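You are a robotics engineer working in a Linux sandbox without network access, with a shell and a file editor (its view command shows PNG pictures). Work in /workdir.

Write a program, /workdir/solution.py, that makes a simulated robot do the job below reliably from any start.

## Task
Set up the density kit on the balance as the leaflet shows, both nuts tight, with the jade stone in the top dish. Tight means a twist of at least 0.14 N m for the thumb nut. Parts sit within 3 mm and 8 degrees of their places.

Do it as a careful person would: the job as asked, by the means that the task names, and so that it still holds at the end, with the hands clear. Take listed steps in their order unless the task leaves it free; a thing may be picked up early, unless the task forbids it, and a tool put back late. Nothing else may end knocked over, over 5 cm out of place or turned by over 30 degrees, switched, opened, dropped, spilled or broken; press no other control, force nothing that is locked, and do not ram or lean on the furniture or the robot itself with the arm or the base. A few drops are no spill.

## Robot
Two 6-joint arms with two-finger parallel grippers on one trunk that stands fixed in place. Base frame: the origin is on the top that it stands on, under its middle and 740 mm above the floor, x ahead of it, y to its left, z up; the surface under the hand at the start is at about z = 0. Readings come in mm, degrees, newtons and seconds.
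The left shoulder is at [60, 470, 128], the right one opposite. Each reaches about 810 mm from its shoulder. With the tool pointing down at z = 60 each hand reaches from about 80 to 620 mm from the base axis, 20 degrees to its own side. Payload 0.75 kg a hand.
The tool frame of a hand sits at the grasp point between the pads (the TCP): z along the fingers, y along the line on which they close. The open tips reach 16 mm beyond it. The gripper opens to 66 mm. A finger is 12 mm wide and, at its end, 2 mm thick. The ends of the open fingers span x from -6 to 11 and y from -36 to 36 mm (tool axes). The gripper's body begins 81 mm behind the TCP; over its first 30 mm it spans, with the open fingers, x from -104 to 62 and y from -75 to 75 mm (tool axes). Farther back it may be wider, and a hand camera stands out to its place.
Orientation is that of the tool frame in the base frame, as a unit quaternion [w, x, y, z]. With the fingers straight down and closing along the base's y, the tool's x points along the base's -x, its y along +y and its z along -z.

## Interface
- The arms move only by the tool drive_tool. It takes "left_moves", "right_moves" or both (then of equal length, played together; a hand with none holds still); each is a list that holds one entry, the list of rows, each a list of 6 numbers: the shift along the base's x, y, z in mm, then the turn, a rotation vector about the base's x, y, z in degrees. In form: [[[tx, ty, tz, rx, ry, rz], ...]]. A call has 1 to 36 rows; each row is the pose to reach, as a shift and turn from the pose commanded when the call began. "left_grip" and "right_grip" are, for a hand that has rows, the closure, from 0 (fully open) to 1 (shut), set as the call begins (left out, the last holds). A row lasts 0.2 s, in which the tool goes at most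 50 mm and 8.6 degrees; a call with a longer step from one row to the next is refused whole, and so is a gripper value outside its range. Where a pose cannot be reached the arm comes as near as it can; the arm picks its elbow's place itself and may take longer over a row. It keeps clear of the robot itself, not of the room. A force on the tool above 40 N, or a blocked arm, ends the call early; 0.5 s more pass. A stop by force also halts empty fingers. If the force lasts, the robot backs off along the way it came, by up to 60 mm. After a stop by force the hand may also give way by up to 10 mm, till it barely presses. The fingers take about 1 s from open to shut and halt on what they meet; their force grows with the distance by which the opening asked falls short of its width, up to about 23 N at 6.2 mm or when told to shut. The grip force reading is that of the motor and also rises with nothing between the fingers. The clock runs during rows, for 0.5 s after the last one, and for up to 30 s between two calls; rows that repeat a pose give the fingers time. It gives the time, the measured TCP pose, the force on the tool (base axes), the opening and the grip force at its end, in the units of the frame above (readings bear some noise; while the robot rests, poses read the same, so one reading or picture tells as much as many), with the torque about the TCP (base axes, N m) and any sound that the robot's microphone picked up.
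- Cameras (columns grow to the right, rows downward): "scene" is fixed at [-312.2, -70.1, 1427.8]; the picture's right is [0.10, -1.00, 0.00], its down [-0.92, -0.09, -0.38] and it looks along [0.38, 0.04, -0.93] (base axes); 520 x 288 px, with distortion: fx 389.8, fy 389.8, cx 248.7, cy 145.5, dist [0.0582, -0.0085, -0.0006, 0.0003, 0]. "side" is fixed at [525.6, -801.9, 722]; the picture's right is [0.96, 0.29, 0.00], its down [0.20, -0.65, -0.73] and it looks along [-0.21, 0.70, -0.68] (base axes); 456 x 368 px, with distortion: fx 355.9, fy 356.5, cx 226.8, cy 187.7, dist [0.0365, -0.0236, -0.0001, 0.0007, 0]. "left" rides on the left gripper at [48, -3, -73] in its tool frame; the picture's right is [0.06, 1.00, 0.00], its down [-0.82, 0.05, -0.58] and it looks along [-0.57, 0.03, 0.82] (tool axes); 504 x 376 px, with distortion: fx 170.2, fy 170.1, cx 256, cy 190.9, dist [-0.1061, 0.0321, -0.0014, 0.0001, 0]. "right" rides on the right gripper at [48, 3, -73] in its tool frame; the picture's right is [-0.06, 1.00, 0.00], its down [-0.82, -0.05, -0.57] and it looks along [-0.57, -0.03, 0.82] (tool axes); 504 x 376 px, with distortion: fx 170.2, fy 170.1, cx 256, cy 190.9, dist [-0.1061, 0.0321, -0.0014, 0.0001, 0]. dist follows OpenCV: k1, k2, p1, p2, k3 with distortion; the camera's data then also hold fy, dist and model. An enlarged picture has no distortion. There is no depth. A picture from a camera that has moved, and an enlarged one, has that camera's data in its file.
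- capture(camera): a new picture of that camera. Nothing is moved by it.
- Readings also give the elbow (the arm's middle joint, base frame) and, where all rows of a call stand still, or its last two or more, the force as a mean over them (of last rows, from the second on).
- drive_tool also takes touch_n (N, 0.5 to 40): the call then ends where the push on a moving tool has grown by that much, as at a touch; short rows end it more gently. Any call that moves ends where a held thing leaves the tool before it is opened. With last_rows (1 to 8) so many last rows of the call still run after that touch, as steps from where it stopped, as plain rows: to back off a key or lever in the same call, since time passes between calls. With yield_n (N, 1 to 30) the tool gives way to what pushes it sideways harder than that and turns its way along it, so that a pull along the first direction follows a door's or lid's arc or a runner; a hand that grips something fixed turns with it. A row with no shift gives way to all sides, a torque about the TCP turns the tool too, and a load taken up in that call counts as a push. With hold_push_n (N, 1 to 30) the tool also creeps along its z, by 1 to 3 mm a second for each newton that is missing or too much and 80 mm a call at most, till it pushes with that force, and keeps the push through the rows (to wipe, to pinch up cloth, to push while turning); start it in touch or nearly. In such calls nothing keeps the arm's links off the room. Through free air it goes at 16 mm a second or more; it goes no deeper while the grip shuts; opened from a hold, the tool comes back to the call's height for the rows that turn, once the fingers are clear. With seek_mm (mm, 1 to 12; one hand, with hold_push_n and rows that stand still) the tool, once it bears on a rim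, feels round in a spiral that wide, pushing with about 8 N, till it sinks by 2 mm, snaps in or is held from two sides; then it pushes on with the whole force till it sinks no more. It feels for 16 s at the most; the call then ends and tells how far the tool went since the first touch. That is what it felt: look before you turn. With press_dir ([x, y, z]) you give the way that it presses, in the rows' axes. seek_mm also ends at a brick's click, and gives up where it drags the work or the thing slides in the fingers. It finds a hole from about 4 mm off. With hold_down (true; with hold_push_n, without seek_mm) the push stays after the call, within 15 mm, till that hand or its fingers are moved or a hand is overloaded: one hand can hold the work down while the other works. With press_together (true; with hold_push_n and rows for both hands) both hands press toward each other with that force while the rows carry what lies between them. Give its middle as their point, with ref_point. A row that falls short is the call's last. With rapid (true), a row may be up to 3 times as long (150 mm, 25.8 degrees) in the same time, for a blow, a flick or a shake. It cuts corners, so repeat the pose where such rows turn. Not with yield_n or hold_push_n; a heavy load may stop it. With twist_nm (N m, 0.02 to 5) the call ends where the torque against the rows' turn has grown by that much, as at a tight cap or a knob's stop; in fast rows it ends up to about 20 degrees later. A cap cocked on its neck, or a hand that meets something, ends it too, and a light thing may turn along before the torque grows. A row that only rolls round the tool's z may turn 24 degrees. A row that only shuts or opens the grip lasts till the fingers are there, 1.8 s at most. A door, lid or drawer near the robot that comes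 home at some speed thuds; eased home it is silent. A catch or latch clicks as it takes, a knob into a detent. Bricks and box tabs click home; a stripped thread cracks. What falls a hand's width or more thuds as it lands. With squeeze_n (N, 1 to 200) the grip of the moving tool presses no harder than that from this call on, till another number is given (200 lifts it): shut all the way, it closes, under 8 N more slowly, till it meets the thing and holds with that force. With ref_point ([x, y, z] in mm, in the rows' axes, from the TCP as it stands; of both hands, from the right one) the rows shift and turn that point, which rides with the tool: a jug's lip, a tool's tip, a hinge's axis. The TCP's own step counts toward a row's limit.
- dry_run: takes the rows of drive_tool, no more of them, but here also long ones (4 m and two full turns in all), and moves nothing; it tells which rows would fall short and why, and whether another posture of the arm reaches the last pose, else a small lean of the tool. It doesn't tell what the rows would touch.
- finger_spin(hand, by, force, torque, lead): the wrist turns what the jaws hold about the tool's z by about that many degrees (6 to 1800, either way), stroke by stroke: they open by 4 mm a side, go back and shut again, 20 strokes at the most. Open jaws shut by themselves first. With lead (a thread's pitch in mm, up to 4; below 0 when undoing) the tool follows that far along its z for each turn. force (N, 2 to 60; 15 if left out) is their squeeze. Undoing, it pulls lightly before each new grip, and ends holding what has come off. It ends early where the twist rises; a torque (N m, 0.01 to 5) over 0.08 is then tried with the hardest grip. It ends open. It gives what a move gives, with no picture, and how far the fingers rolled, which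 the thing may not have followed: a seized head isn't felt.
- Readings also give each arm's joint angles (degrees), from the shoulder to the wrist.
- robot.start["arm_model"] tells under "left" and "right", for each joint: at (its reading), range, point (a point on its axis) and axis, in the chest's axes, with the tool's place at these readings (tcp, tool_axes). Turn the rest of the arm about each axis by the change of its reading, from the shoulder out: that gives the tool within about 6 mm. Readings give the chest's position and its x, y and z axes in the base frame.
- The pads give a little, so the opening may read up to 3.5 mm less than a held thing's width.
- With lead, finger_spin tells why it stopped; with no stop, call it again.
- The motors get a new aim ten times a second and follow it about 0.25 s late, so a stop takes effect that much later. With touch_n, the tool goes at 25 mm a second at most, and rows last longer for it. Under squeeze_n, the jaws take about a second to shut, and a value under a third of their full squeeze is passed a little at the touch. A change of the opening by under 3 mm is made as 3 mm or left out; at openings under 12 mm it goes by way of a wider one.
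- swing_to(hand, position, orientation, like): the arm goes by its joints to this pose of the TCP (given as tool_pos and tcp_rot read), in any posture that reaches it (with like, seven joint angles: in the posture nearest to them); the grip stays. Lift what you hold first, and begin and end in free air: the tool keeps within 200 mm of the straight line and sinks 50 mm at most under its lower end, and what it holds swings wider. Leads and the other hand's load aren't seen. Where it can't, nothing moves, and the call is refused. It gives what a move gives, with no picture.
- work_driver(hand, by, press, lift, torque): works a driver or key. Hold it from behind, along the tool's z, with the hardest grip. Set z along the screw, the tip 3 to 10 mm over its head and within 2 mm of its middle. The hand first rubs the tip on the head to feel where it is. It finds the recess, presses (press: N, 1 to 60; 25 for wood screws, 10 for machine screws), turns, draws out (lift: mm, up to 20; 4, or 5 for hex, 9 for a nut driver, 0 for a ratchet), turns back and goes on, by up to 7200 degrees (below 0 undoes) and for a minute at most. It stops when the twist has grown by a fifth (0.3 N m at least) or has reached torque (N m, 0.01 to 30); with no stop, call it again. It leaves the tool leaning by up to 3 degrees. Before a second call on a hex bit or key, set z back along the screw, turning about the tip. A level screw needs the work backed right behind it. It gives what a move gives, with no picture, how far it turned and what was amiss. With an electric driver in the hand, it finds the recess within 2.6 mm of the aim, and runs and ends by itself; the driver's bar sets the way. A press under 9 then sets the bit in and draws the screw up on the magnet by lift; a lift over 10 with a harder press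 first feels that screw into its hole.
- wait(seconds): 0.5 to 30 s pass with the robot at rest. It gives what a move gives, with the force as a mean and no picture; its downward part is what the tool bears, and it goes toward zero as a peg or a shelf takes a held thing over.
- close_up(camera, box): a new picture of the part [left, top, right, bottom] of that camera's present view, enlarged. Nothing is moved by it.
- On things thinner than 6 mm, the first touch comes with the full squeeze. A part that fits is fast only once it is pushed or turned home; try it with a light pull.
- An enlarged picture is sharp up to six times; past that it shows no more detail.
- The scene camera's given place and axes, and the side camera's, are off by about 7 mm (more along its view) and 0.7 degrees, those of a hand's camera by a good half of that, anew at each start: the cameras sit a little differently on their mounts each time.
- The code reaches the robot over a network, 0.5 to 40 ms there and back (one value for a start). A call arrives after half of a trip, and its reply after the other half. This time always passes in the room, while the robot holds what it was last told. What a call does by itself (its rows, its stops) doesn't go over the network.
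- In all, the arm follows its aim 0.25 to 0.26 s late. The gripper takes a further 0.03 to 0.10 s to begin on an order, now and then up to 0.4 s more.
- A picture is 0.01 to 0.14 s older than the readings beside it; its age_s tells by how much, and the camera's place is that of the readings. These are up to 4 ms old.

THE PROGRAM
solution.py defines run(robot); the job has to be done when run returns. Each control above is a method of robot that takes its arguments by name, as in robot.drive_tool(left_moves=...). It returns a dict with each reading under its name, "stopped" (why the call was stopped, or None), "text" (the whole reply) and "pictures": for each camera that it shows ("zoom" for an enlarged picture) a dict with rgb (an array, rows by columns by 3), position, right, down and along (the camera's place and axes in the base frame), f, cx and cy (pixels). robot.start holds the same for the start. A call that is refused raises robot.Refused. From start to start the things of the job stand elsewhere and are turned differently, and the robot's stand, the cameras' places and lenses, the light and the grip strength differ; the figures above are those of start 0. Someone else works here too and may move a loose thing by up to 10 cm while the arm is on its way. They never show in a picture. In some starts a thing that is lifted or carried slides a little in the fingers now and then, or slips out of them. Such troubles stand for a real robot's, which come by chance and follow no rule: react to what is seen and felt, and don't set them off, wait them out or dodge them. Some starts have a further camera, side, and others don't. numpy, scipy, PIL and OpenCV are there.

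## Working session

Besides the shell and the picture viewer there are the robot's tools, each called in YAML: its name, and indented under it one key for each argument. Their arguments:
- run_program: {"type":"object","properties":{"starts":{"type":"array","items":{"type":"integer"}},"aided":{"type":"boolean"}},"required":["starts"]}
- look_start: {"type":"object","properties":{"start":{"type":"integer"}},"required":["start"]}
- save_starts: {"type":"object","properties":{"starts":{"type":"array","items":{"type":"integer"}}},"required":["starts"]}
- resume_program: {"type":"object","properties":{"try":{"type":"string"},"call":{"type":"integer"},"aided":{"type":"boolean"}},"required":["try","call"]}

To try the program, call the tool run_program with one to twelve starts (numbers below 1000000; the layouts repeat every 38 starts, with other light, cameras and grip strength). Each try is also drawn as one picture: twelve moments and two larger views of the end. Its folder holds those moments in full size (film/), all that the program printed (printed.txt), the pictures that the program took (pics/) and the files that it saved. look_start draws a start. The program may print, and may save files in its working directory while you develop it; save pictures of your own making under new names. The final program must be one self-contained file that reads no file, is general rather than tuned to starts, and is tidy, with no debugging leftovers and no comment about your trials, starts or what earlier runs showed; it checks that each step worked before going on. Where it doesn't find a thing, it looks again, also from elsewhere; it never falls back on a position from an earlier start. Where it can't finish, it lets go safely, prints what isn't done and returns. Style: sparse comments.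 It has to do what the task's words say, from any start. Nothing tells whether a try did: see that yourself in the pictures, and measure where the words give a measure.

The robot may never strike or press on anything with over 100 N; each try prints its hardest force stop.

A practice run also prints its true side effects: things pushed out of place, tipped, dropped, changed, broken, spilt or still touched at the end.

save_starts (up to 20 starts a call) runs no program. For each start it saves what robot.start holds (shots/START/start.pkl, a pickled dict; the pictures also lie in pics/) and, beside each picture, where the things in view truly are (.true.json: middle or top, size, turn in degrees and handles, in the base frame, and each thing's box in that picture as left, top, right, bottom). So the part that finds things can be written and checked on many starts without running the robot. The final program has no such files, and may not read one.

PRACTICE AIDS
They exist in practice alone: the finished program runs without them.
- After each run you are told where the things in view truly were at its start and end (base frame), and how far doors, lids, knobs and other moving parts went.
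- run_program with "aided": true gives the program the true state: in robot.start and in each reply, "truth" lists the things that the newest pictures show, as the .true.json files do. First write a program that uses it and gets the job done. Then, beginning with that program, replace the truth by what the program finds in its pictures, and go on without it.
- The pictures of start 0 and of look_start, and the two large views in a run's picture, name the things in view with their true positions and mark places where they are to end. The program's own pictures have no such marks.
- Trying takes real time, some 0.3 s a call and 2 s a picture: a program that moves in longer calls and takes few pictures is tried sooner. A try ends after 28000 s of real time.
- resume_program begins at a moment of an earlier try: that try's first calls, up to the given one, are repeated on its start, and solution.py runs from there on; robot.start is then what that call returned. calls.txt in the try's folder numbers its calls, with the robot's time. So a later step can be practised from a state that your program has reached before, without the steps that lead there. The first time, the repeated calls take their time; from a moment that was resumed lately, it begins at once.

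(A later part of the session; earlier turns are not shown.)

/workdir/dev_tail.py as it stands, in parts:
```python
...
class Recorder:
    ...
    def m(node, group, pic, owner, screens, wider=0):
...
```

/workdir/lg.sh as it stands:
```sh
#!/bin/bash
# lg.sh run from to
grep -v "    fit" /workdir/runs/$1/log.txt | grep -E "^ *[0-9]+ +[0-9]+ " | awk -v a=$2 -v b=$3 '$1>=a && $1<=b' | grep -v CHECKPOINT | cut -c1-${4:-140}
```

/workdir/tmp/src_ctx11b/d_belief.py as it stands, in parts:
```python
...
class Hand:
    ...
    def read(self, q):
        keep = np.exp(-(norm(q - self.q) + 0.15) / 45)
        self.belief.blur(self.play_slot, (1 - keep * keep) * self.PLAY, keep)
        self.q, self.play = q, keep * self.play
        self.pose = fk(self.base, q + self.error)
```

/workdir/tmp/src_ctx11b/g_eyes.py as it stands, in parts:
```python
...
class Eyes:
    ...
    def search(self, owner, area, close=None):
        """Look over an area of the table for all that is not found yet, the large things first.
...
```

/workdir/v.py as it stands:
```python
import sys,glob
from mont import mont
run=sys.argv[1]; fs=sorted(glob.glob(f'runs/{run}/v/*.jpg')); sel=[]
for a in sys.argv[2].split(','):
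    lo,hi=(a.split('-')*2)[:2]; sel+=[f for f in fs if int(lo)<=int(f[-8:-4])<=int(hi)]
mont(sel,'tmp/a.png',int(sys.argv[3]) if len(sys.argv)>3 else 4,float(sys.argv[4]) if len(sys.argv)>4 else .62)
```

```bash
cd /workdir; for r in 034_start55 034_start43 034_start57; do echo == $r; grep -E "DROPPING|FOUND|examine|lose|TROUBLE|STEP|put_down|stow" runs/$r/log.txt | awk 'f||/DROPPING/{f=1;print}' | cut -c1-150 | tail -32; done
```

```text
== 034_start55
 439  1435 close_on [ 0.74 -0.47  0.24 -0.07 -0.05 -0.07]
 440  1436 close_on> width 31.0
 462  1511 === STEP (9, 'nut') clock 760.3
 494  1555 close_on [-0.57 -0.32 -0.38 -0.13 -0.1   0.07]
 495  1557 close_on> width 20.8
 609  2447 === STEP (10, 'nut') clock 1080.3
 619  2473 close_on [ 0.24 -0.45  0.77  0.16 -0.01 -0.01]
 620  2474 close_on> width 20.5
 623  2485 DROPPING nut at [ 350. -358.  144.] low 137
 625  2488 TROUBLE Trouble('let go on purpose') insert_<mount<advance
 625  2488 lose nut
 627  2492 === STEP (10, 'nut') clock 1110.3
 636  2502   FOUND nut right 0.58 [ 350. -358.    6.] yaw 0 lean 0
 636  2502 examine nut
 638  2510 lose nut
 665  2538   FOUND nut scene 0.49 [ 351. -359.    7.] yaw 0 lean 0
 665  2538 examine nut
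 667  2546 lose nut
 747  2688 TROUBLE Trouble('the nut is not to be found') mount<advance
 747  2688 === STEP (10, 'nut') clock 1220.0
 787  2741   FOUND nut right 0.50 [-11.  58.  11.] yaw -110 lean 90
 787  2741 examine nut
 792  2760 lose nut
 872  2905 TROUBLE Trouble('the nut is not to be found') mount<advance
 872  2905 === STEP (10, 'nut') clock 1347.6
 982  3079 TROUBLE Trouble('the nut is not to be found') mount<advance
 982  3079 === STEP (10, 'nut') clock 1457.0
1092  3250 TROUBLE Trouble('the nut is not to be found') mount<advance
1092  3250 === STEP (10, 'nut') clock 1567.2
1202  3432 TROUBLE Trouble('the nut is not to be found') mount<advance
1202  3432 === STEP (10, 'nut') clock 1676.9
1312  3643 TROUBLE Trouble('the nut is not to be found') mount<advance
== 034_start43
 351   963 TROUBLE Trouble('the post is not where it was') still_there<pick<fetch<mount<advance
 353   967 === STEP (6, 'post') clock 497.0
 363   986   FOUND post left 0.49 [602. 240.   5.] yaw 16 lean 89
 372  1011 lose post
 372  1011 TROUBLE Trouble('the post is not where it was') still_there<pick<fetch<mount<advance
 374  1014 === STEP (6, 'post') clock 528.1
 421  1102   FOUND post right 0.74 [ 493. -391.   17.] yaw -88 lean 90
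 452  1134 close_on [-0.18 -1.12 -0.04  0.03  0.14  0.07]
 453  1135 close_on> width 7.0
 455  1139 put_down [206.23 100.5    4.  ]
 481  1218 close_on [-0.16 -0.26 -0.16  0.05  0.16 -0.15]
 482  1219 close_on> width 7.0
 495  1255 close_on [ 0.42  0.97 -0.77 -0.16  0.11 -0.1 ]
 496  1257 close_on> width 6.8
 501  1282 DROPPING post at [ 235. -139.  376.] low 335
 503  1286 TROUBLE Trouble('let go on purpose') insert_<mount<advance
 503  1286 lose post
 503  1286 === STEP (6, 'post') clock 695.9
 511  1304   FOUND post right 0.53 [ 320. -214.    5.] yaw 101 lean 89
 511  1304 examine post
 513  1316 lose post
 623  1547 TROUBLE Trouble('the post is not to be found') mount<advance
 623  1547 === STEP (6, 'post') clock 837.4
 691  1732   FOUND post left 0.52 [522. 100.   5.] yaw 90 lean 89
 691  1732 examine post
 693  1743 lose post
 722  1790   FOUND post right 0.50 [ 144. -395.    5.] yaw 47 lean 69
 722  1790 examine post
 724  1800 lose post
 746  1864 TROUBLE Trouble('the post is not to be found') mount<advance
 748  1871 === STEP (6, 'post') clock 994.0
 861  2131 TROUBLE Trouble('the post is not to be found') mount<advance
== 034_start57
 682  1828 examine nut
 684  1837 lose nut
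 685  1839   FOUND nut right 0.70 [ 161. -258.    1.] yaw 79 lean 180
 686  1857 lose nut
 686  1857 TROUBLE Trouble('no grip brings the nut to its place') fetch<mount<advance
 686  1857 === STEP (9, 'nut') clock 944.6
 713  1905 close_on [-0.14 -0.4   0.54  0.29  0.1   0.17]
 714  1907 close_on> width 20.4
 716  1915 put_down [ 90. 120.  13.]
 774  1998 TROUBLE Trouble('the left hand does not get at the nut') pick<fetch<mount<advance
 776  2004 === STEP (9, 'nut') clock 1023.0
 777  2025 lose nut
 777  2025 TROUBLE Trouble('no grip brings the nut to its place') fetch<mount<advance
 777  2025 === STEP (9, 'nut') clock 1031.9
 794  2067   FOUND nut right 0.52 [ 160. -260.    7.] yaw 20 lean 180
 794  2067 examine nut
 796  2075 lose nut
 797  2077   FOUND nut right 0.55 [ 161. -258.    1.] yaw 14 lean 180
 798  2093 lose nut
 798  2093 TROUBLE Trouble('no grip brings the nut to its place') fetch<mount<advance
 798  2093 === STEP (9, 'nut') clock 1074.9
 827  2129   FOUND nut scene 0.58 [ 92. 120.   6.] yaw -0 lean 0
 827  2129   FOUND nut scene 0.50 [ 160. -259.    6.] yaw -0 lean 0
 827  2129 examine nut
 830  2150 lose nut
 856  2205   FOUND nut left 0.51 [ 97. 125.  10.] yaw -141 lean 90
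 856  2205 examine nut
 858  2211 lose nut
 859  2213   FOUND nut left 0.49 [ 91. 118.   2.] yaw 139 lean 180
 874  2237 close_on [-1.26  0.42 -2.36  0.   -0.07  0.03]
 875  2239 close_on> width 20.6
 895  2349 TROUBLE Trouble('the nut is not seen on its stud') screw<mount<advance
```

```bash
cd /workdir; ls runs/034_start55/pics | sed -n 1,3p; ls runs/034_start55/pics | wc -l; ./lg.sh 034_start55 625 668; ./lg.sh 034_start43 503 514;  ./lg.sh 034_start57 660 690; cat mont.py; cat t_fall.py | head -60
```

```text
000_left.json
000_left.png
000_right.json
1336
 625  2488 TROUBLE Trouble('let go on purpose') insert_<mount<advance
 625  2488 lose nut
 627  2492 === STEP (10, 'nut') clock 1110.3
 630  2499 look_at> right [ 360 -360    5] d340
 636  2502   FOUND nut right 0.58 [ 350. -358.    6.] yaw 0 lean 0
 636  2502 searched right missing []
 636  2502 examine nut
 638  2510 look_at> right [ 350. -358.    6.] d141
 638  2510 lose nut
 639  2512 searched right missing ['nut']
 642  2523 look_at> right [ 240 -360    5] d340
 648  2526 searched right missing ['nut']
 665  2538   FOUND nut scene 0.49 [ 351. -359.    7.] yaw 0 lean 0
 665  2538 searched scene missing []
 665  2538 examine nut
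 667  2546 look_at> right [ 351. -359.    7.] d141
 667  2546 lose nut
 668  2549 searched right missing ['nut']
 503  1286 TROUBLE Trouble('let go on purpose') insert_<mount<advance
 503  1286 lose post
 503  1286 === STEP (6, 'post') clock 695.9
 505  1296 look_at> right [ 210 -180    5] d340
 511  1304   FOUND post right 0.53 [ 320. -214.    5.] yaw 101 lean 89
 511  1304 searched right missing []
 511  1304 examine post
 513  1316 look_at> right [ 320. -214.    5.] d172
 513  1316 lose post
 514  1317 searched right missing ['post']
 661  1776 === STEP (9, 'nut') clock 898.9
 662  1782 pick right nut tilt 18 q [ 21.  -9. 147. -26.  33.  72.]
 667  1795 settle> True [ 0.26 -0.61 -0.03  0.04  0.05 -0.26]
 670  1802 settle> True [0.37 0.71 0.24 0.25 0.12 0.17]
 670  1802 close_on [-0.1   0.77 -0.22 -0.2   0.23 -0.11]
 671  1804 close_on> width 20.4
 673  1808 insert right nut q [ 50.  30.  51.  16.  92. -64.]
 674  1813 STOPPED stopped in row 7 (right hand): the held thing left the tool; the commanded pose is now the measured one
 674  1813 SOUND ['heard: thud']
 674  1813 TROUBLE Trouble('the right arm was stopped: stopped in row 7 (right hand): the held thing left the tool; the commanded pose is no
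 674  1813 lose nut
 676  1815 === STEP (9, 'nut') clock 924.0
 678  1826 look_at> right [ 210 -300    5] d340
 682  1828   FOUND nut right 0.68 [ 160. -260.    6.] yaw -0 lean 0
 682  1828   FOUND nut right 0.58 [ 369. -291.    7.] yaw 116 lean 180
 682  1828 searched right missing []
 682  1828 examine nut
 684  1837 look_at> right [ 160. -260.    6.] d141
 684  1837 lose nut
 685  1839   FOUND nut right 0.70 [ 161. -258.    1.] yaw 79 lean 180
 685  1839 searched right missing []
 686  1857 lose nut
 686  1857 TROUBLE Trouble('no grip brings the nut to its place') fetch<mount<advance
 686  1857 === STEP (9, 'nut') clock 944.6
import sys, cv2, numpy as np
def mont(files, out, cols=2, s=1.0):
    ims=[cv2.imread(f) if isinstance(f,str) else f for f in files]
    ims=[cv2.resize(i,None,fx=s,fy=s,interpolation=cv2.INTER_CUBIC if s>1 else cv2.INTER_AREA) for i in ims]
    h=max(i.shape[0] for i in ims); w=max(i.shape[1] for i in ims)
    rows=(len(ims)+cols-1)//cols
    M=np.zeros((rows*h,cols*w,3),np.uint8)
    for k,i in enumerate(ims):
        M[(k//cols)*h:(k//cols)*h+i.shape[0],(k%cols)*w:(k%cols)*w+i.shape[1]]=i
    cv2.imwrite(out,M)
if __name__=='__main__':
    mont(sys.argv[4:],sys.argv[1],int(sys.argv[2]),float(sys.argv[3]))
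exec(open('t_plan.py').read().split("if __name__")[0])
names=sys.argv[2:]
for i in map(int,sys.argv[1].split(',')):
  rng=np.random.default_rng(i)
  for k0,s0 in enumerate(STEPS):
    if names and s0.name not in names: continue
    for fi,F in enumerate(KINDS[s0.name].falls):
        job=mock_job(i)
        for arm in job.arms: job.park(arm)
        for k,s in enumerate(STEPS[:k0]):
            th=job.part_for(s); th.put(*job.seat_of(s),np.eye(6)); th.located=True; job.placed[k]=th
        th=job.part_for(s0); p=th.pose[:2,3]; th.located=False
        for n in range(200):
            X=shift(*(p+rng.normal(0,20+n,2)))@rz(rng.uniform(0,360))@F
            if job.plan.room([(th.shape,raised(X,1))],job.plan.obstacles(job.arms[0])[1:],3)>2: break
        th.put(None,X,np.eye(6)); th.located=True; t=time.time()
        ms=job.plan.rightings
        def meetings(thing,takes,onward):
            r=ms(thing,takes,onward); job.txt+='[takes %d meet %d best %.1f]'%(len(takes),len(r),min([m[0] for m in r.values()],default=99)); return r
        job.plan.rightings=meetings
        ho=job.hand_over
        def hand_over(g,X,G,w):
            G1=inv(g.held.local); job.txt+='(z%.0f ang%.0f clash%.1f)'%(X[2,3],angle(G1[:3,2],G[:3,2]),job.plan.clash((G1,g.width),(G,w))); ho(g,X,G,w)
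        job.hand_over=hand_over
        st=job.plan.stand
        def stand(arm,thing,G,*a):
            X=st(arm,thing,G,*a)
            if arm.held and X is not None: job.txt+='(stand lean %.0f tool %.0f)'%(angle(X[:3,2],UP),angle((X@G)[:3,2],-UP))
            return X
        job.plan.stand=stand
        hs=job.plan.holds
        def holds(*a):
            r=hs(*a); job.txt+=' h%d'%len(r); return r
        job.plan.holds=holds
        try: job.mount(k0)
        except Trouble as e: job.txt+='!!!'+str(e)
        print(i,s0.name,'lean %.0f'%angle(F[:3,2],UP),X[:2,3].round(0),job.txt,'%.0fs'%(time.time()-t),flush=True)
```

```bash
cd /workdir; ls runs/034_start55/pics | grep -E "^(63[0-9]|668)" ; python3 mont.py tmp/a.png 3 1.0 runs/034_start55/pics/639*.png runs/034_start55/pics/668*.png runs/034_start43/pics/514*.png runs/034_start57/pics/685*.png runs/034_start57/pics/797*.png runs/034_start57/pics/859*.png; grep -n "duds\|def " t_det.py | head; head -50 t_det.py
```

```text
634_zoom.json
634_zoom.png
668_zoom.json
668_zoom.png
3:def true_list(S):
11:    def __init__(s,start): s.start=start
17:    def adopt(t,f,o): W[t]=f.worth; ad(t,f,o)
18:    def spot(*a): r=list(sp(*a)); ALL.extend(r); return r
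from svy import *
import time
def true_list(S):
    out=[]
    for t in S['truth']:
        n=NAMES[t['name']]; c=np.array(t['centre'],float)
        if not any(m==n and norm(c-d)<15 for m,d,_ in out): out.append((n,c,t))
    return out
class Mock:
    Refused=KeyError
    def __init__(s,start): s.start=start
for i in map(int,sys.argv[1:]):
    S=survey(i); TR=true_list(S); t0=time.time(); job=Job(Mock(S['start'])); G=S['groups'][0]
    for a,(_,q,w) in zip(job.arms,G['wide']['hands']): a.hand.read(q)
    job.eyes.mosaic=lambda o,a:Picture(stitch(G['tiles']))
    W={}; ad=job.eyes.adopt; ALL=[]; sp=job.eyes.spot
    def adopt(t,f,o): W[t]=f.worth; ad(t,f,o)
    def spot(*a): r=list(sp(*a)); ALL.extend(r); return r
    job.eyes.adopt=adopt; job.eyes.spot=spot
    job.eyes.search(job.eyes,TABLE)
    txt=''; cen=lambda s,T:apply(T,(s.skin()[1]+s.skin()[2])/2)
    for t in job.things:
        if t.name in STORED: continue
        if not t.found: txt+=' MISS-'+t.name; continue
        d=min([norm((cen(t.shape,t.pose)-c)[:2]) for n,c,_ in TR if n==t.name],default=-1)
        txt+=' %s %.2f%s'%(t.name[:3],W[t],'/BAD%.0f'%d if d>45 else '')
    false=[(round(f.worth,2),f.name) for f in ALL if f.name!='leaflet' and min(norm((cen(KINDS[f.name].shape,f.T)-c)[:2]) for n,c,_ in TR)>60]
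    lf=job.the('leaflet'); tl=[t for n,c,t in TR if n=='leaflet']
    print(i,'%.0fs'%(time.time()-t0),txt,'| false',max(false,default=''),'leaf',(diff(lf.pose,truth_pose(tl[0]))[[0,1,5]].round(0) if tl else lf.pose[:2,3].round(0)),flush=True)
    pickle.dump([(t.name,t.pose) for t in job.things if t.found],open(f'tmp/found{i}.pkl','wb'))[ WARN:0@0.008] global loadsave.cpp:275 findDecoder imread_('runs/034_start55/pics/639*.png'): can't open/read file: check file path/integrity
[ WARN:0@0.025] global loadsave.cpp:275 findDecoder imread_('runs/034_start43/pics/514*.png'): can't open/read file: check file path/integrity
[ WARN:0@0.025] global loadsave.cpp:275 findDecoder imread_('runs/034_start57/pics/685*.png'): can't open/read file: check file path/integrity
[ WARN:0@0.025] global loadsave.cpp:275 findDecoder imread_('runs/034_start57/pics/797*.png'): can't open/read file: check file path/integrity
Traceback (most recent call last):
  File "/workdir/mont.py", line 12, in <module>
    mont(sys.argv[4:],sys.argv[1],int(sys.argv[2]),float(sys.argv[3]))
    ~~~~^^^^^^^^^^^^^^^^^^^^^^^^^^^^^^^^^^^^^^^^^^^^^^^^^^^^^^^^^^^^^^
  File "/workdir/mont.py", line 4, in mont
    ims=[cv2.resize(i,None,fx=s,fy=s,interpolation=cv2.INTER_CUBIC if s>1 else cv2.INTER_AREA) for i in ims]
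         ~~~~~~~~~~^^^^^^^^^^^^^^^^^^^^^^^^^^^^^^^^^^^^^^^^^^^^^^^^^^^^^^^^^^^^^^^^^^^^^^^^^^^
cv2.error: OpenCV(4.12.0) /io/opencv/modules/imgproc/src/resize.cpp:4208: error: (-215:Assertion failed) !ssize.empty() in function 'resize'
```

View /workdir/tmp/a.png

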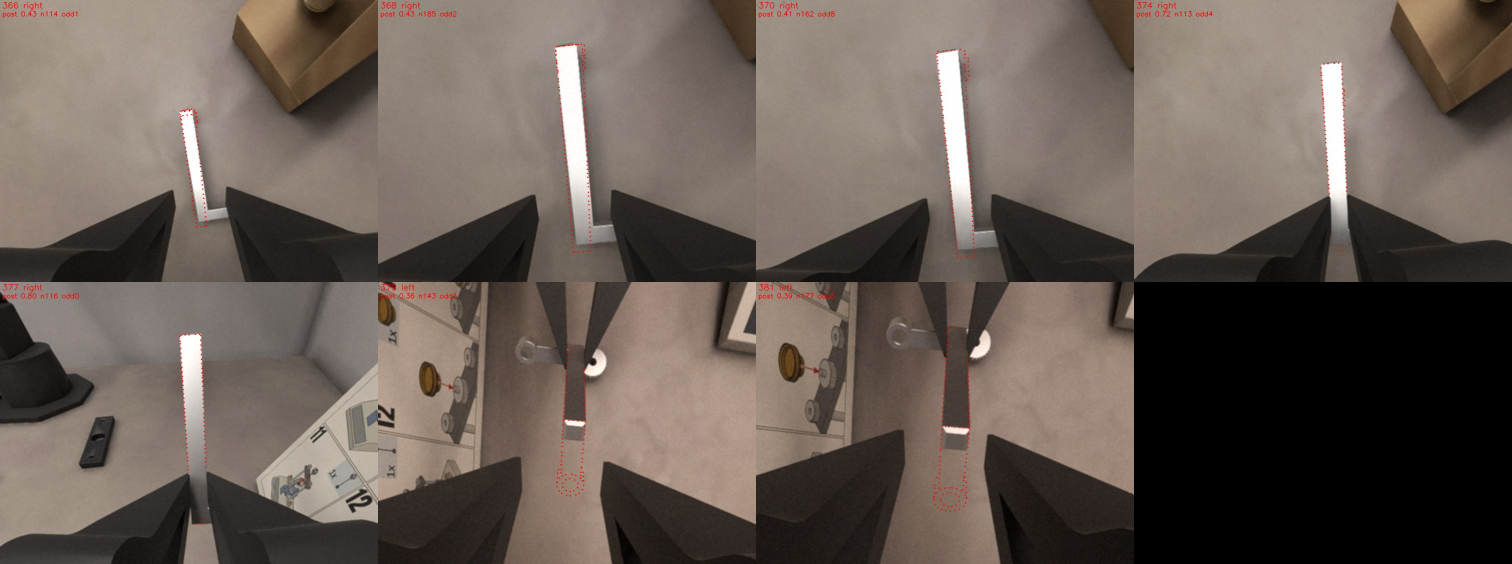

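```bash
cd /workdir; ls runs/034_start55/pics | tail -4; python3 - <<'E'
import glob,os
for r in ('034_start55','034_start43','034_start57'):
    fs=sorted(glob.glob(f'runs/{r}/pics/*.png'),key=lambda f:int(os.path.basename(f).split('_')[0]))
    print(r,len(fs),fs[-1])
E
cat runs/034_start55/calls.txt | sed -n 636,642p; cat tmp/raw.py
```

```text
996_zoom.json
996_zoom.png
999_zoom.json
999_zoom.png
034_start55 668 runs/034_start55/pics/1374_zoom.png
034_start43 445 runs/034_start43/pics/916_zoom.png
034_start57 266 runs/034_start57/pics/949_zoom.png
636 1115.8 s close_up
637 1118.1 s drive_tool
638 1121.2 s drive_tool
639 1121.2 s close_up
640 1125.1 s drive_tool
641 1126.9 s drive_tool
642 1129.7 s drive_tool
import pickle,numpy as np,sys
np.set_printoptions(precision=1,suppress=True,linewidth=220)
C=pickle.load(open('/workdir/runs/%s/calls.pkl'%sys.argv[1],'rb'))
for n,nm,k,r in C:
    if int(sys.argv[2])<=n<=int(sys.argv[3]) and nm=='drive_tool':
        s='left' if 'left_moves' in k else 'right'; R=np.array(k[s+'_moves'][0])
        extra=[l for l in r['text'].split('\n') if not l.startswith(('clock','left','right','chest'))]
        print(n,s[0],len(R),'first',R[0][:3],'last',R[-1],'pos',r[s+'_tool_pos'],'q',np.array(r[s+'_joint angles'])[[0,1,3,4,5,6]],'F',r[s+'_force'],k.get(s+'_grip',''),' '.join(extra)[:int(sys.argv[4]) if len(sys.argv)>4 else 150])
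```

```bash
cd /workdir; ls runs/034_start55/pics | grep -E "^6[2-7].*png" | tr '\n' ' '; echo; ls runs/034_start43/pics | grep -E "^5[01].*png" | tr '\n' ' '; echo;  ls runs/034_start57/pics | grep -E "^(68|79|85).*png" | tr '\n' ' '; ls runs/034_start55 | head -30; cat runs/034_start55/pics/668_zoom.json
```

```text
625_zoom.png 634_zoom.png 642_zoom.png 662_zoom.png 666_zoom.png 668_zoom.png 670_zoom.png 675_zoom.png 
502_zoom.png 
853_zoom.png 854_zoom.png 855_zoom.png 856_zoom.png 859_zoom.png calls.pkl
calls.txt
ck_0_37.pkl
ck_10_1092.pkl
ck_10_1202.pkl
ck_10_609.pkl
ck_10_627.pkl
ck_10_747.pkl
ck_10_872.pkl
ck_10_982.pkl
ck_1_68.pkl
ck_1_85.pkl
ck_2_123.pkl
ck_3_151.pkl
ck_4_186.pkl
ck_5_215.pkl
ck_6_283.pkl
ck_6_314.pkl
ck_7_374.pkl
ck_8_407.pkl
ck_8_420.pkl
ck_9_462.pkl
film
film.png
log.txt
m
pics
printed.txt
solution.py
start.pkl
{"position": [293.0, -366.4, 113.1], "right": [-0.13, 0.9914, 0.0174], "down": [0.8348, 0.1, 0.5414], "along": [0.5351, 0.0849, -0.8406], "f": 853.6, "cx": 253.1, "cy": 412.1, "age_s": 0.018}
```

```bash
cd /workdir; python3 mont.py tmp/a.png 3 1.0 runs/034_start55/pics/668*.png runs/034_start55/pics/634*.png runs/034_start57/pics/859*.png; sed -n 665,670p runs/034_start55/calls.txt; ls runs/034_start55/pics | grep png | cut -d_ -f1 | sort -n | tr '\n' ' ' | cut -c1-600
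```

```text
665 1133.4 s close_up
666 1136.3 s drive_tool
667 1139.9 s drive_tool
668 1139.9 s close_up
669 1143.9 s drive_tool
670 1145.8 s drive_tool
000 000 000 000 003 004 005 006 007 008 009 010 011 012 013 014 017 019 022 024 028 030 033 037 040 044 051 053 055 062 064 065 069 072 076 082 087 090 092 097 106 107 108 109 113 118 120 123 130 132 133 136 139 141 146 151 153 155 160 162 163 167 169 172 177 182 184 186 191 194 195 199 201 204 206 212 217 223 225 227 232 234 235 238 241 243 248 267 269 271 281 283 294 296 298 303 307 308 311 313 315 320 325 327 329 333 336 338 341 343 345 350 356 357 358 359 360 361 365 369 371 374 378 381 383 385 387 389 394 397 398 401 403 407 409 411 416 421 423 425 429 431 433 434 437 439 446 451 455 457 
```

View /workdir/tmp/a.png

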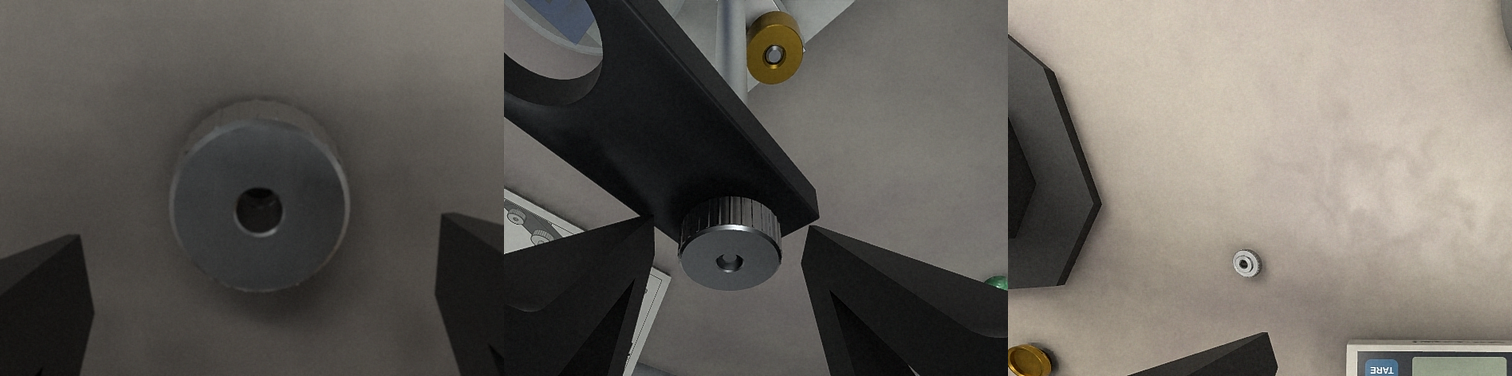

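```bash
cd /workdir; cat > tmp/picmap.py <<'E'
import glob,os,pickle,re
def picmap(r):
    fs=sorted([f for f in glob.glob(f'/workdir/runs/{r}/pics/*.png') if not os.path.basename(f).startswith('000')],key=lambda f:int(os.path.basename(f).split('_')[0]))
    cs=[int(l.split()[0]) for l in open(f'/workdir/runs/{r}/calls.txt') if l.split()[-1] in('close_up','capture')]
    return dict(zip(cs,fs)),len(cs),len(fs)
if __name__=='__main__':
    for r in sorted(glob.glob('/workdir/runs/034_*')):
        r=os.path.basename(r); m,a,b=picmap(r); L=open(f'/workdir/runs/{r}/log.txt').read().split('\n')
        print(r,a,b)
        for i,l in enumerate(L):
            if ' examine ' in l:
                for j in range(i+1,i+12):
                    if j<len(L) and 'searched' in L[j]:
                        n=int(L[j].split()[0]); print('   ',n,l.split()[-1],os.path.basename(m.get(n,'-')),'|',L[i-2][12:70] if 'FOUND' in L[i-2] else '','|',L[j-1][12:75] if 'FOUND' in L[j-1] else 'LOST'); break
E
python3 tmp/picmap.py
```

```text
034_start41 272 272
    187 weight 213_zoom.png |  FOUND weight right 0.78 [ 498. -320.    6.] yaw 0 lean 0 |  FOUND weight right 0.69 [ 498. -319.    6.] yaw 0 lean 0
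    251 bridge 283_zoom.png |  FOUND bridge left 0.62 [246. 188.  26.] yaw 91 lean 180 |  FOUND bridge left 0.58 [246. 187.  27.] yaw -82 lean 179
    515 post 557_zoom.png |  FOUND post right 0.59 [122. 290.  18.] yaw 56 lean 90 |  FOUND post right 0.59 [129. 302.   4.] yaw -35 lean 89
    797 bar 844_zoom.png |  FOUND bar right 0.85 [ 91. 120.   4.] yaw 120 lean 0 |  FOUND bar right 0.80 [ 91. 119.   4.] yaw 120 lean 0Traceback (most recent call last):
  File "/workdir/tmp/picmap.py", line 8, in <module>
    r=os.path.basename(r); m,a,b=picmap(r); L=open(f'/workdir/runs/{r}/log.txt').read().split('\n')
                                 ~~~~~~^^^
  File "/workdir/tmp/picmap.py", line 4, in picmap
    cs=[int(l.split()[0]) for l in open(f'/workdir/runs/{r}/calls.txt') if l.split()[-1] in('close_up','capture')]
                                   ~~~~^^^^^^^^^^^^^^^^^^^^^^^^^^^^^^^^
FileNotFoundError: [Errno 2] No such file or directory: '/workdir/runs/034_start42/calls.txt'
```

```bash
cd /workdir; sed -i "s/r=os.path.basename(r); m,a,b/if '42' in r: continue\n        r=os.path.basename(r); m,a,b/" tmp/picmap.py; python3 tmp/picmap.py | cut -c1-170
```

```text
034_start41 272 272
    187 weight 213_zoom.png |  FOUND weight right 0.78 [ 498. -320.    6.] yaw 0 lean 0 |  FOUND weight right 0.69 [ 498. -319.    6.] yaw 0 lean 0
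    251 bridge 283_zoom.png |  FOUND bridge left 0.62 [246. 188.  26.] yaw 91 lean 180 |  FOUND bridge left 0.58 [246. 187.  27.] yaw -82 lean 179
    515 post 557_zoom.png |  FOUND post right 0.59 [122. 290.  18.] yaw 56 lean 90 |  FOUND post right 0.59 [129. 302.   4.] yaw -35 lean 89
    797 bar 844_zoom.png |  FOUND bar right 0.85 [ 91. 120.   4.] yaw 120 lean 0 |  FOUND bar right 0.80 [ 91. 119.   4.] yaw 120 lean 0
034_start43 441 441
    134 frame 154_zoom.png |  FOUND frame left 0.60 [472. 111.  76.] yaw 79 lean 0 |  FOUND frame left 0.59 [472. 114.  75.] yaw 79 lean 0
    216 weight 247_zoom.png |  FOUND weight right 0.65 [ 410. -395.    5.] yaw 0 lean 0 |  FOUND weight right 0.65 [ 411. -395.    7.] yaw -0 lean 0
    514 post 560_zoom.png |  FOUND post right 0.53 [ 320. -214.    5.] yaw 101 lean 89 | LOST
    694 post 745_zoom.png |  FOUND post left 0.52 [522. 100.   5.] yaw 90 lean 89 | LOST
    725 post 777_zoom.png |  FOUND post right 0.50 [ 144. -395.    5.] yaw 47 lean 69 | LOST
034_start46 648 648
    182 weight 208_zoom.png |  FOUND weight right 0.75 [ 282. -309.    6.] yaw -0 lean 0 |  FOUND weight right 0.72 [ 283. -308.    6.] yaw 0 lean 0
    274 bridge 306_zoom.png |  FOUND bridge left 0.67 [134.  58.  27.] yaw 83 lean 0 |  FOUND bridge left 0.67 [135.  57.  28.] yaw 83 lean 0
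    547 post 587_zoom.png |  FOUND post right 0.79 [  78. -151.    4.] yaw 90 lean 89 |  FOUND post right 0.62 [  78. -151.    3.] yaw 90 lean 89
    612 post 654_zoom.png |  FOUND post left 0.68 [310.  50.   4.] yaw -73 lean 89 |  FOUND post left 0.72 [311.  48.   2.] yaw -73 lean 89
    1014 nut 1067_zoom.png |  FOUND nut right 0.57 [ 529. -355.    6.] yaw 0 lean 0 |  FOUND nut right 0.68 [ 528. -354.    7.] yaw -0 lean 0
    1242 dish 1301_zoom.png |  FOUND dish right 0.80 [ 291. -472.    8.] yaw -0 lean 0 |  FOUND dish right 0.64 [ 292. -472.    9.] yaw -0 lean 0
    1303 jade 1363_zoom.png |  FOUND jade left 0.72 [500.  73.  10.] yaw -166 lean 90 |  FOUND jade left 0.67 [506.  71.   8.] yaw -0 lean 0
034_start47 802 802
    75 collar 090_zoom.png |  FOUND collar left 0.75 [ 237. -106.    4.] yaw -0 lean 0 |  FOUND collar left 0.67 [ 238. -106.    5.] yaw -0 lean 0
    214 weight 248_zoom.png |  FOUND weight right 0.74 [ 308. -137.    6.] yaw 0 lean 0 |  FOUND weight right 0.64 [ 309. -136.    6.] yaw -0 lean 0
    270 bridge 308_zoom.png |  FOUND bridge left 0.67 [284. 228.  26.] yaw 130 lean 0 |  FOUND bridge left 0.64 [285. 227.  27.] yaw 130 lean 0
    723 nut 776_zoom.png |  FOUND nut right 0.59 [ 318. -286.    6.] yaw 0 lean 0 |  FOUND nut right 0.51 [ 320. -288.    6.] yaw -0 lean 0
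    1063 dish 1125_zoom.png |  FOUND dish left 0.50 [516. -93.  17.] yaw -2 lean 90 | LOST
034_start50 785 785
    363 post 401_zoom.png |  FOUND post left 0.66 [164.  18.   6.] yaw 160 lean 88 |  FOUND post left 0.57 [164.  15.   2.] yaw 160 lean 89
    537 bar 582_zoom.png |  FOUND bar left 0.66 [217. 270.   6.] yaw 160 lean 0 |  FOUND bar left 0.66 [217. 270.   5.] yaw 161 lean 0
    808 nut 863_zoom.png |  FOUND nut scene 0.52 [ 0. 58. 11.] yaw -91 lean 90 | LOST
    958 nut 1015_zoom.png |  FOUND nut right 0.49 [186. 463.  11.] yaw -3 lean 90 | LOST
    1288 nut 1349_zoom.png |  FOUND nut right 0.51 [ 1. 59. 11.] yaw -116 lean 90 | LOST
    1308 nut 1370_zoom.png |  FOUND nut right 0.52 [429.  38.  11.] yaw 1 lean 90 | LOST
034_start51 331 331
    174 frame 196_zoom.png |  FOUND frame left 0.66 [392. 247.  75.] yaw 85 lean 0 |  FOUND frame left 0.66 [391. 247.  75.] yaw 85 lean 0
    439 weight 474_zoom.png |  FOUND weight left 0.77 [175.   4.   6.] yaw -0 lean 0 |  FOUND weight left 0.67 [174.   5.   7.] yaw 0 lean 1
    745 beaker 789_zoom.png |  FOUND beaker right 0.55 [294.  88.  26.] yaw 11 lean 90 |  FOUND beaker right 0.54 [297.  88.  25.] yaw 12 lean 90
    803 beaker 848_zoom.png |  FOUND beaker left 0.60 [384. 315.  35.] yaw 28 lean 180 |  FOUND beaker left 0.63 [384. 313.  34.] yaw 0 lean 0
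    941 post 990_zoom.png |  FOUND post left 0.72 [178. -21.   4.] yaw 154 lean 89 |  FOUND post left 0.62 [177. -21.   2.] yaw 153 lean 89
    1344 nut 1403_zoom.png |  FOUND nut right 0.79 [ 200. -437.    6.] yaw -0 lean 0 |  FOUND nut right 0.65 [ 200. -437.    5.] yaw 0 lean 0
    1583 jade 1647_zoom.png |  FOUND jade right 0.78 [116. 217.   6.] yaw -0 lean 0 |  FOUND jade right 0.61 [116. 213.   8.] yaw 0 lean 0
034_start53 617 617
    69 collar 082_zoom.png |  FOUND collar right 0.80 [ 219. -207.    3.] yaw -0 lean 0 |  FOUND collar right 0.74 [ 219. -209.    4.] yaw -0 lean 0
    207 weight 236_zoom.png |  FOUND weight right 0.73 [ 290. -204.    6.] yaw 0 lean 0 |  FOUND weight right 0.60 [ 290. -205.    5.] yaw 0 lean 0
    549 post 595_zoom.png |  FOUND post right 0.51 [363. 201.  18.] yaw 84 lean 90 | LOST
    596 post 643_zoom.png |  FOUND post right 0.54 [ 374. -340.    7.] yaw 3 lean 69 | LOST
    652 post 701_zoom.png |  FOUND post left 0.53 [ 556. -273.    6.] yaw -119 lean 69 | LOST
    665 post 714_zoom.png |  FOUND post left 0.51 [526.  88.  16.] yaw -0 lean 91 | LOST
    724 post 775_zoom.png |  FOUND post right 0.54 [ 615. -261.   18.] yaw 94 lean 90 | LOST
    882 post 936_zoom.png |  FOUND post right 0.56 [ 631. -259.   17.] yaw 90 lean 90 | LOST
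    916 post 971_zoom.png |  FOUND post left 0.47 [506. 123.  18.] yaw -2 lean 90 | LOST
034_start55 664 664
    94 frame 113_zoom.png |  FOUND frame left 0.66 [441. 207.  75.] yaw 119 lean 0 |  FOUND frame left 0.76 [441. 206.  75.] yaw 118 lean 0
    325 post 365_zoom.png |  FOUND post right 0.53 [448. -22.   7.] yaw -70 lean 88 |  FOUND post right 0.57 [449. -21.   3.] yaw -71 lean 89
    430 bar 475_zoom.png |  FOUND bar left 0.83 [343. 249.   4.] yaw 94 lean 0 |  FOUND bar left 0.82 [342. 249.   5.] yaw 94 lean 0
    639 nut 692_zoom.png |  FOUND nut right 0.58 [ 350. -358.    6.] yaw 0 lean 0 | LOST
    668 nut 722_zoom.png |  FOUND nut scene 0.49 [ 351. -359.    7.] yaw 0 lean 0 | LOST
    793 nut 849_zoom.png |  FOUND nut right 0.50 [-11.  58.  11.] yaw -110 lean 90 | LOST
034_start57 262 262
    99 frame 117_zoom.png |  FOUND frame left 0.68 [401. 188.  75.] yaw 90 lean 0 |  FOUND frame left 0.73 [401. 189.  75.] yaw 90 lean 0
    317 bridge 353_zoom.png |  FOUND bridge right 0.71 [297. 129.  26.] yaw -18 lean 180 |  FOUND bridge right 0.71 [296. 129.  27.] yaw 105 lean 180
    457 beaker 499_zoom.png |  FOUND beaker right 0.56 [ 150. -122.   34.] yaw 0 lean 0 |  FOUND beaker right 0.69 [ 151. -121.   35.] yaw -0 lean 0
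    685 nut 734_zoom.png |  FOUND nut right 0.58 [ 369. -291.    7.] yaw 116 lean 180 |  FOUND nut right 0.70 [ 161. -258.    1.] yaw 79 lean 180
    797 nut 849_zoom.png |  FOUND nut right 0.52 [ 160. -260.    7.] yaw 20 lean 180 |  FOUND nut right 0.55 [ 161. -258.    1.] yaw 14 lean 180
    831 nut 883_zoom.png |  FOUND nut scene 0.50 [ 160. -259.    6.] yaw -0 lean 0 | LOST
    859 nut 912_zoom.png |  FOUND nut left 0.51 [ 97. 125.  10.] yaw -141 lean 90 |  FOUND nut left 0.49 [ 91. 118.   2.] yaw 139 lean 180
```

```bash
cd /workdir; python3 mont.py tmp/a.png 4 0.75 runs/034_start55/pics/{692,722}_zoom.png runs/034_start57/pics/{734,849,883,912}_zoom.png runs/034_start43/pics/560_zoom.png runs/034_start46/pics/1363_zoom.png runs/034_start47/pics/776_zoom.png runs/034_start46/pics/1067_zoom.png runs/034_start51/pics/1403_zoom.png runs/034_start47/pics/1125_zoom.png
```

```text
(no output)
```

View /workdir/tmp/a.png

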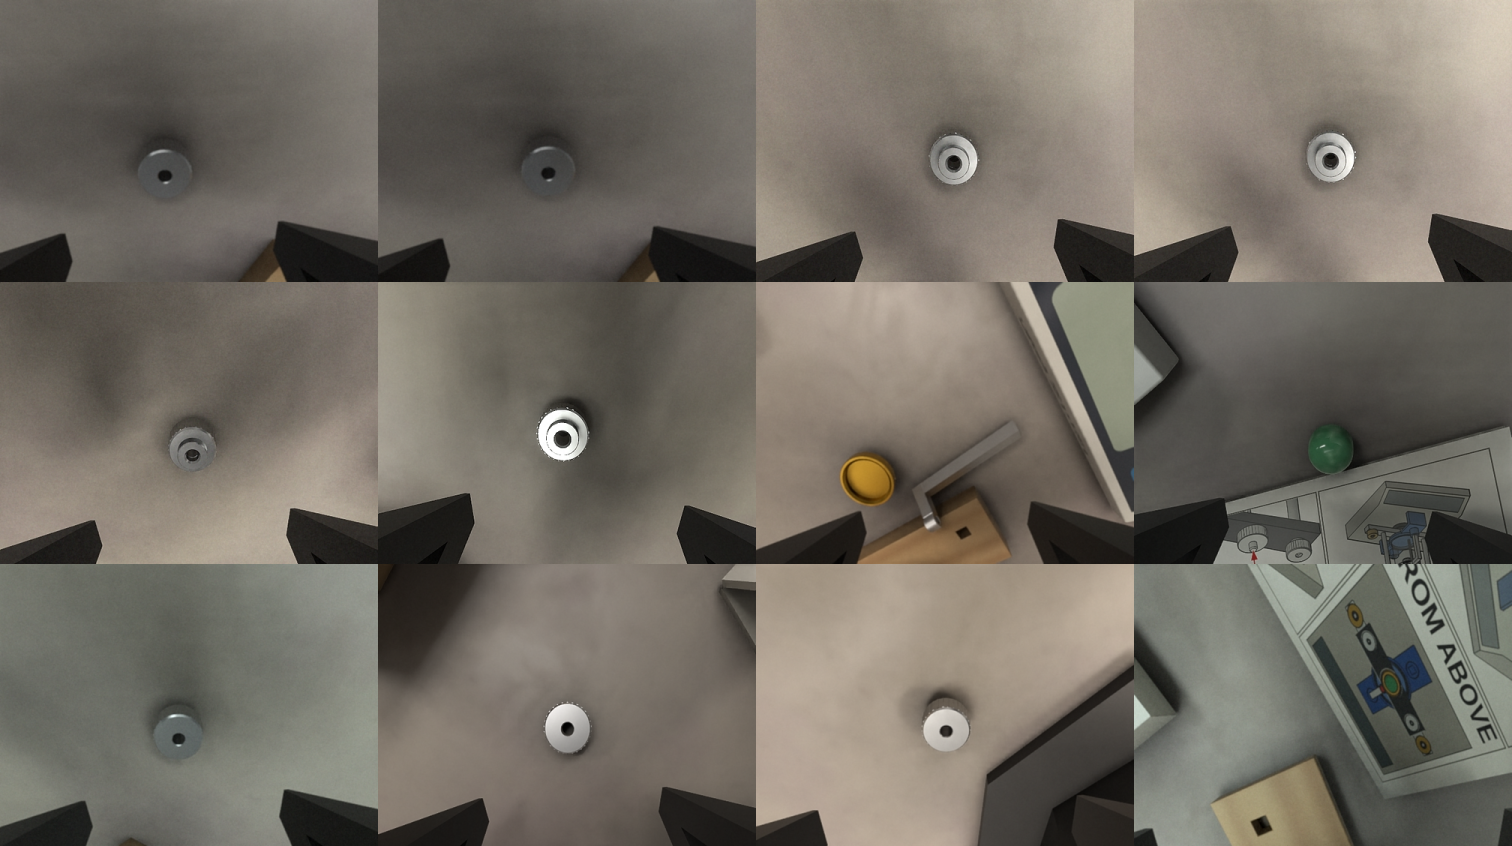

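```bash
cd /workdir; ./lg.sh 034_start43 0 60 | grep -E "FOUND post|searched"; ./lg.sh 034_start43 318 352; python3 v.py 034_start43 322-351 4 0.5; grep -E "nut" runs/034_start57/log.txt | grep -v "    fit" | head -8 | cut -c1-150
```

```text
  22    77   FOUND post scene 0.50 [519.  89.   5.] yaw 90 lean 89
  22    77 searched scene missing []
 325   909 pick left post tilt 30 q [-49.  46.  64.  28.  52. -64.]
 329   916     CATCH UP post 0.29 -> 0.42 n97 [ 3.88 -5.55  2.   -1.29 -1.04 -7.83]
 332   921 settle> True [-0.74 -2.07  0.07 -0.33 -0.89  0.17]
 336   931 settle> True [ 0.25  0.27 -0.3  -0.08 -0.06  0.08]
 336   931 close_on [-0.1   0.29  0.37  0.04 -0.06 -0.1 ]
 337   932 TROUBLE Trouble('the grip on the post reads 0.0 mm') close_on<pick<fetch<mount<advance
 339   937 === STEP (6, 'post') clock 475.8
 346   952 pick left post tilt 20 q [-47.  50.  53.  16.  64. 129.]
 351   963 lose post
 351   963 TROUBLE Trouble('the post is not where it was') still_there<pick<fetch<mount<advance
   0     0 DROP PLAN {'1 frame': 0.16, '4 bridge': 0.23, '5 beaker': -0.08, '9 nut': 0.21}
  18    57   FOUND nut scene 0.71 [ 177. -311.    6.] yaw 0 lean 0
  18    57   FOUND nut scene 0.66 [ 297. -416.    6.] yaw 0 lean 0
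 628  1727 === STEP (9, 'nut') clock 868.9
 645  1738 pick right nut tilt 18 q [ 62. -21. 158. -25.  33.  67.]
 657  1770 DROPPING nut at [ 200. -308.  181.] low 174
 659  1774 lose nut
 661  1776 === STEP (9, 'nut') clock 898.9
```

View /workdir/tmp/a.png

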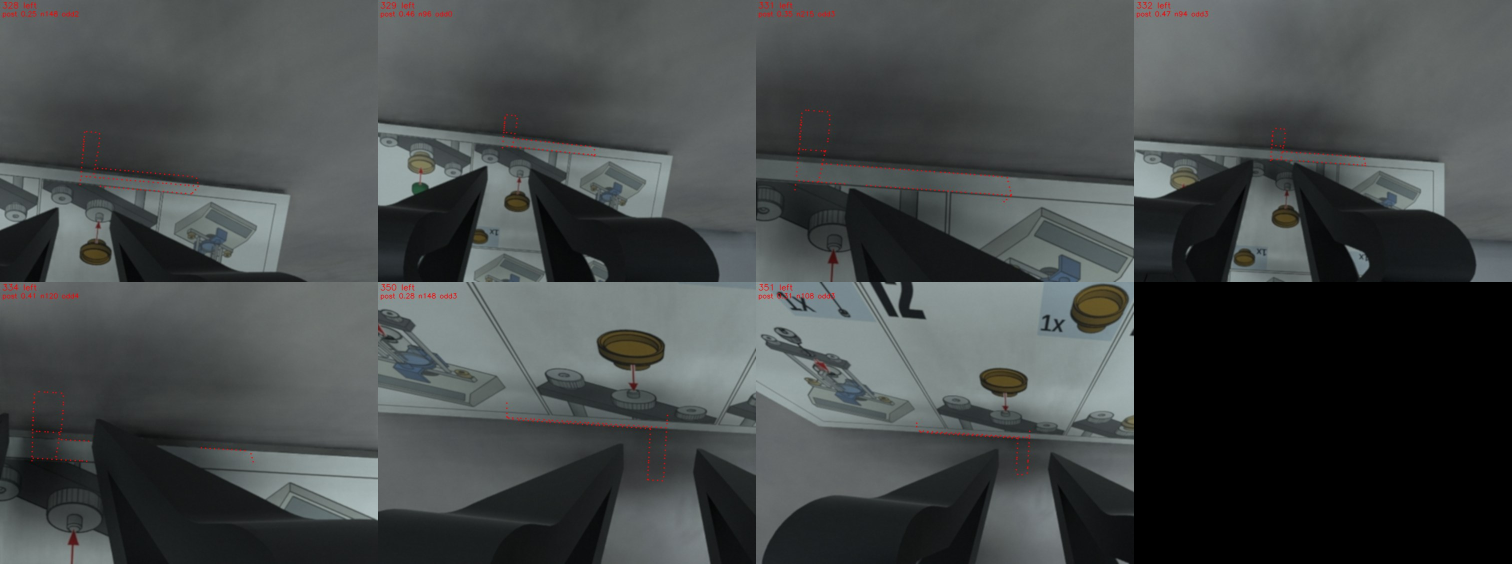

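```bash
cd /workdir; python3 - <<'E'
import glob,re,collections
D=collections.defaultdict(list)
for f in sorted(glob.glob('runs/03[0-4]_*/log.txt')):
    for l in open(f):
        if '=== STEP' in l: break
        m=re.search(r'FOUND (\w+) (\w+) ([\d.]+)',l)
        if m: D[m[1],m[2]=='scene'].append(float(m[3]))
for k in sorted(D): 
    v=sorted(D[k]); print(k,len(v),v[:9],'med',v[len(v)//2])
E
grep -h "TROUBLE" runs/03[23]_*/log.txt | cut -c12-120 | sed 's/[0-9.]\+ mm//' | sort | uniq -c | sort -rn | head -20
```

```text
('balance', True) 30 [0.66, 0.7, 0.7, 0.7, 0.71, 0.73, 0.73, 0.74, 0.74] med 0.76
('bar', True) 30 [0.72, 0.72, 0.75, 0.76, 0.77, 0.77, 0.77, 0.78, 0.78] med 0.81
('beaker', True) 30 [0.59, 0.59, 0.61, 0.61, 0.63, 0.64, 0.64, 0.64, 0.65] med 0.67
('bridge', True) 30 [0.58, 0.64, 0.65, 0.65, 0.66, 0.66, 0.67, 0.68, 0.68] med 0.69
('collar', False) 1 [0.85] med 0.85
('collar', True) 29 [0.75, 0.76, 0.77, 0.77, 0.78, 0.78, 0.79, 0.79, 0.79] med 0.83
('dish', True) 30 [0.51, 0.53, 0.56, 0.57, 0.58, 0.58, 0.59, 0.59, 0.59] med 0.64
('frame', True) 30 [0.59, 0.62, 0.62, 0.63, 0.65, 0.66, 0.66, 0.66, 0.66] med 0.68
('holder', False) 1 [0.67] med 0.67
('holder', True) 29 [0.54, 0.66, 0.66, 0.66, 0.68, 0.68, 0.7, 0.7, 0.7] med 0.72
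('jade', True) 30 [0.63, 0.68, 0.71, 0.72, 0.72, 0.73, 0.73, 0.74, 0.74] med 0.81
('leaflet', True) 30 [0.49, 0.49, 0.53, 0.53, 0.54, 0.55, 0.56, 0.56, 0.56] med 0.6
('nut', False) 3 [0.52, 0.7, 0.72] med 0.7
('nut', True) 57 [0.5, 0.52, 0.56, 0.56, 0.57, 0.58, 0.59, 0.6, 0.61] med 0.67
('post', True) 30 [0.47, 0.5, 0.65, 0.65, 0.65, 0.65, 0.67, 0.68, 0.69] med 0.73
('weight', False) 2 [0.74, 0.76] med 0.76
('weight', True) 58 [0.67, 0.71, 0.71, 0.71, 0.73, 0.74, 0.74, 0.75, 0.75] med 0.77
      7 TROUBLE Trouble('no grip brings the beaker to its place') fetch<mount<advance
      5 TROUBLE Trouble('the beaker is not to be found') mount<advance
      3 TROUBLE Trouble('the beaker is not where it was') still_there<pick<fetch<mount<advance
      2 TROUBLE Trouble('no grip brings the post to its place') fetch<mount<advance
      1 TROUBLE Trouble('the weight is not where it was') still_there<pick<fetch<mount<advance
      1 TROUBLE Trouble('the weight is not in its place') confirm<mount<advance
      1 TROUBLE Trouble('the thermometer has been moved') pick<fetch<mount<advance
      1 TROUBLE Trouble('the right arm was stopped: stopped in row 19 (right hand): the held thing left the tool; the
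      1 TROUBLE Trouble('the right arm was stopped: stopped in row 10 (right hand): the force on the tool passed its 
      1 TROUBLE Trouble('the right arm does not reach that far') line<slide<draw_out<insert<mount<advance
      1 TROUBLE Trouble('the post had to be put down') in_hand<mount<advance
      1 TROUBLE Trouble('the nut is not where it was') still_there<pick<fetch<mount<advance
      1 TROUBLE Trouble('the left hand does not see the post') hand_over<fetch<mount<advance
      1 TROUBLE Trouble('the jade is not where it was') still_there<pick<fetch<mount<advance
      1 TROUBLE Trouble('the dish does not go in') insert<mount<advance
      1 TROUBLE Trouble('the collar is not where it was') still_there<pick<fetch<mount<advance
      1 TROUBLE Trouble('the bridge is not where it was') still_there<pick<fetch<mount<advance
      1 TROUBLE Trouble('the beaker is not in its place') confirm<mount<advance
      1 TROUBLE Trouble('the beaker is not in its place') confirm<check_again<advance
      1 TROUBLE Trouble('the beaker does not go in') insert<mount<advance
```

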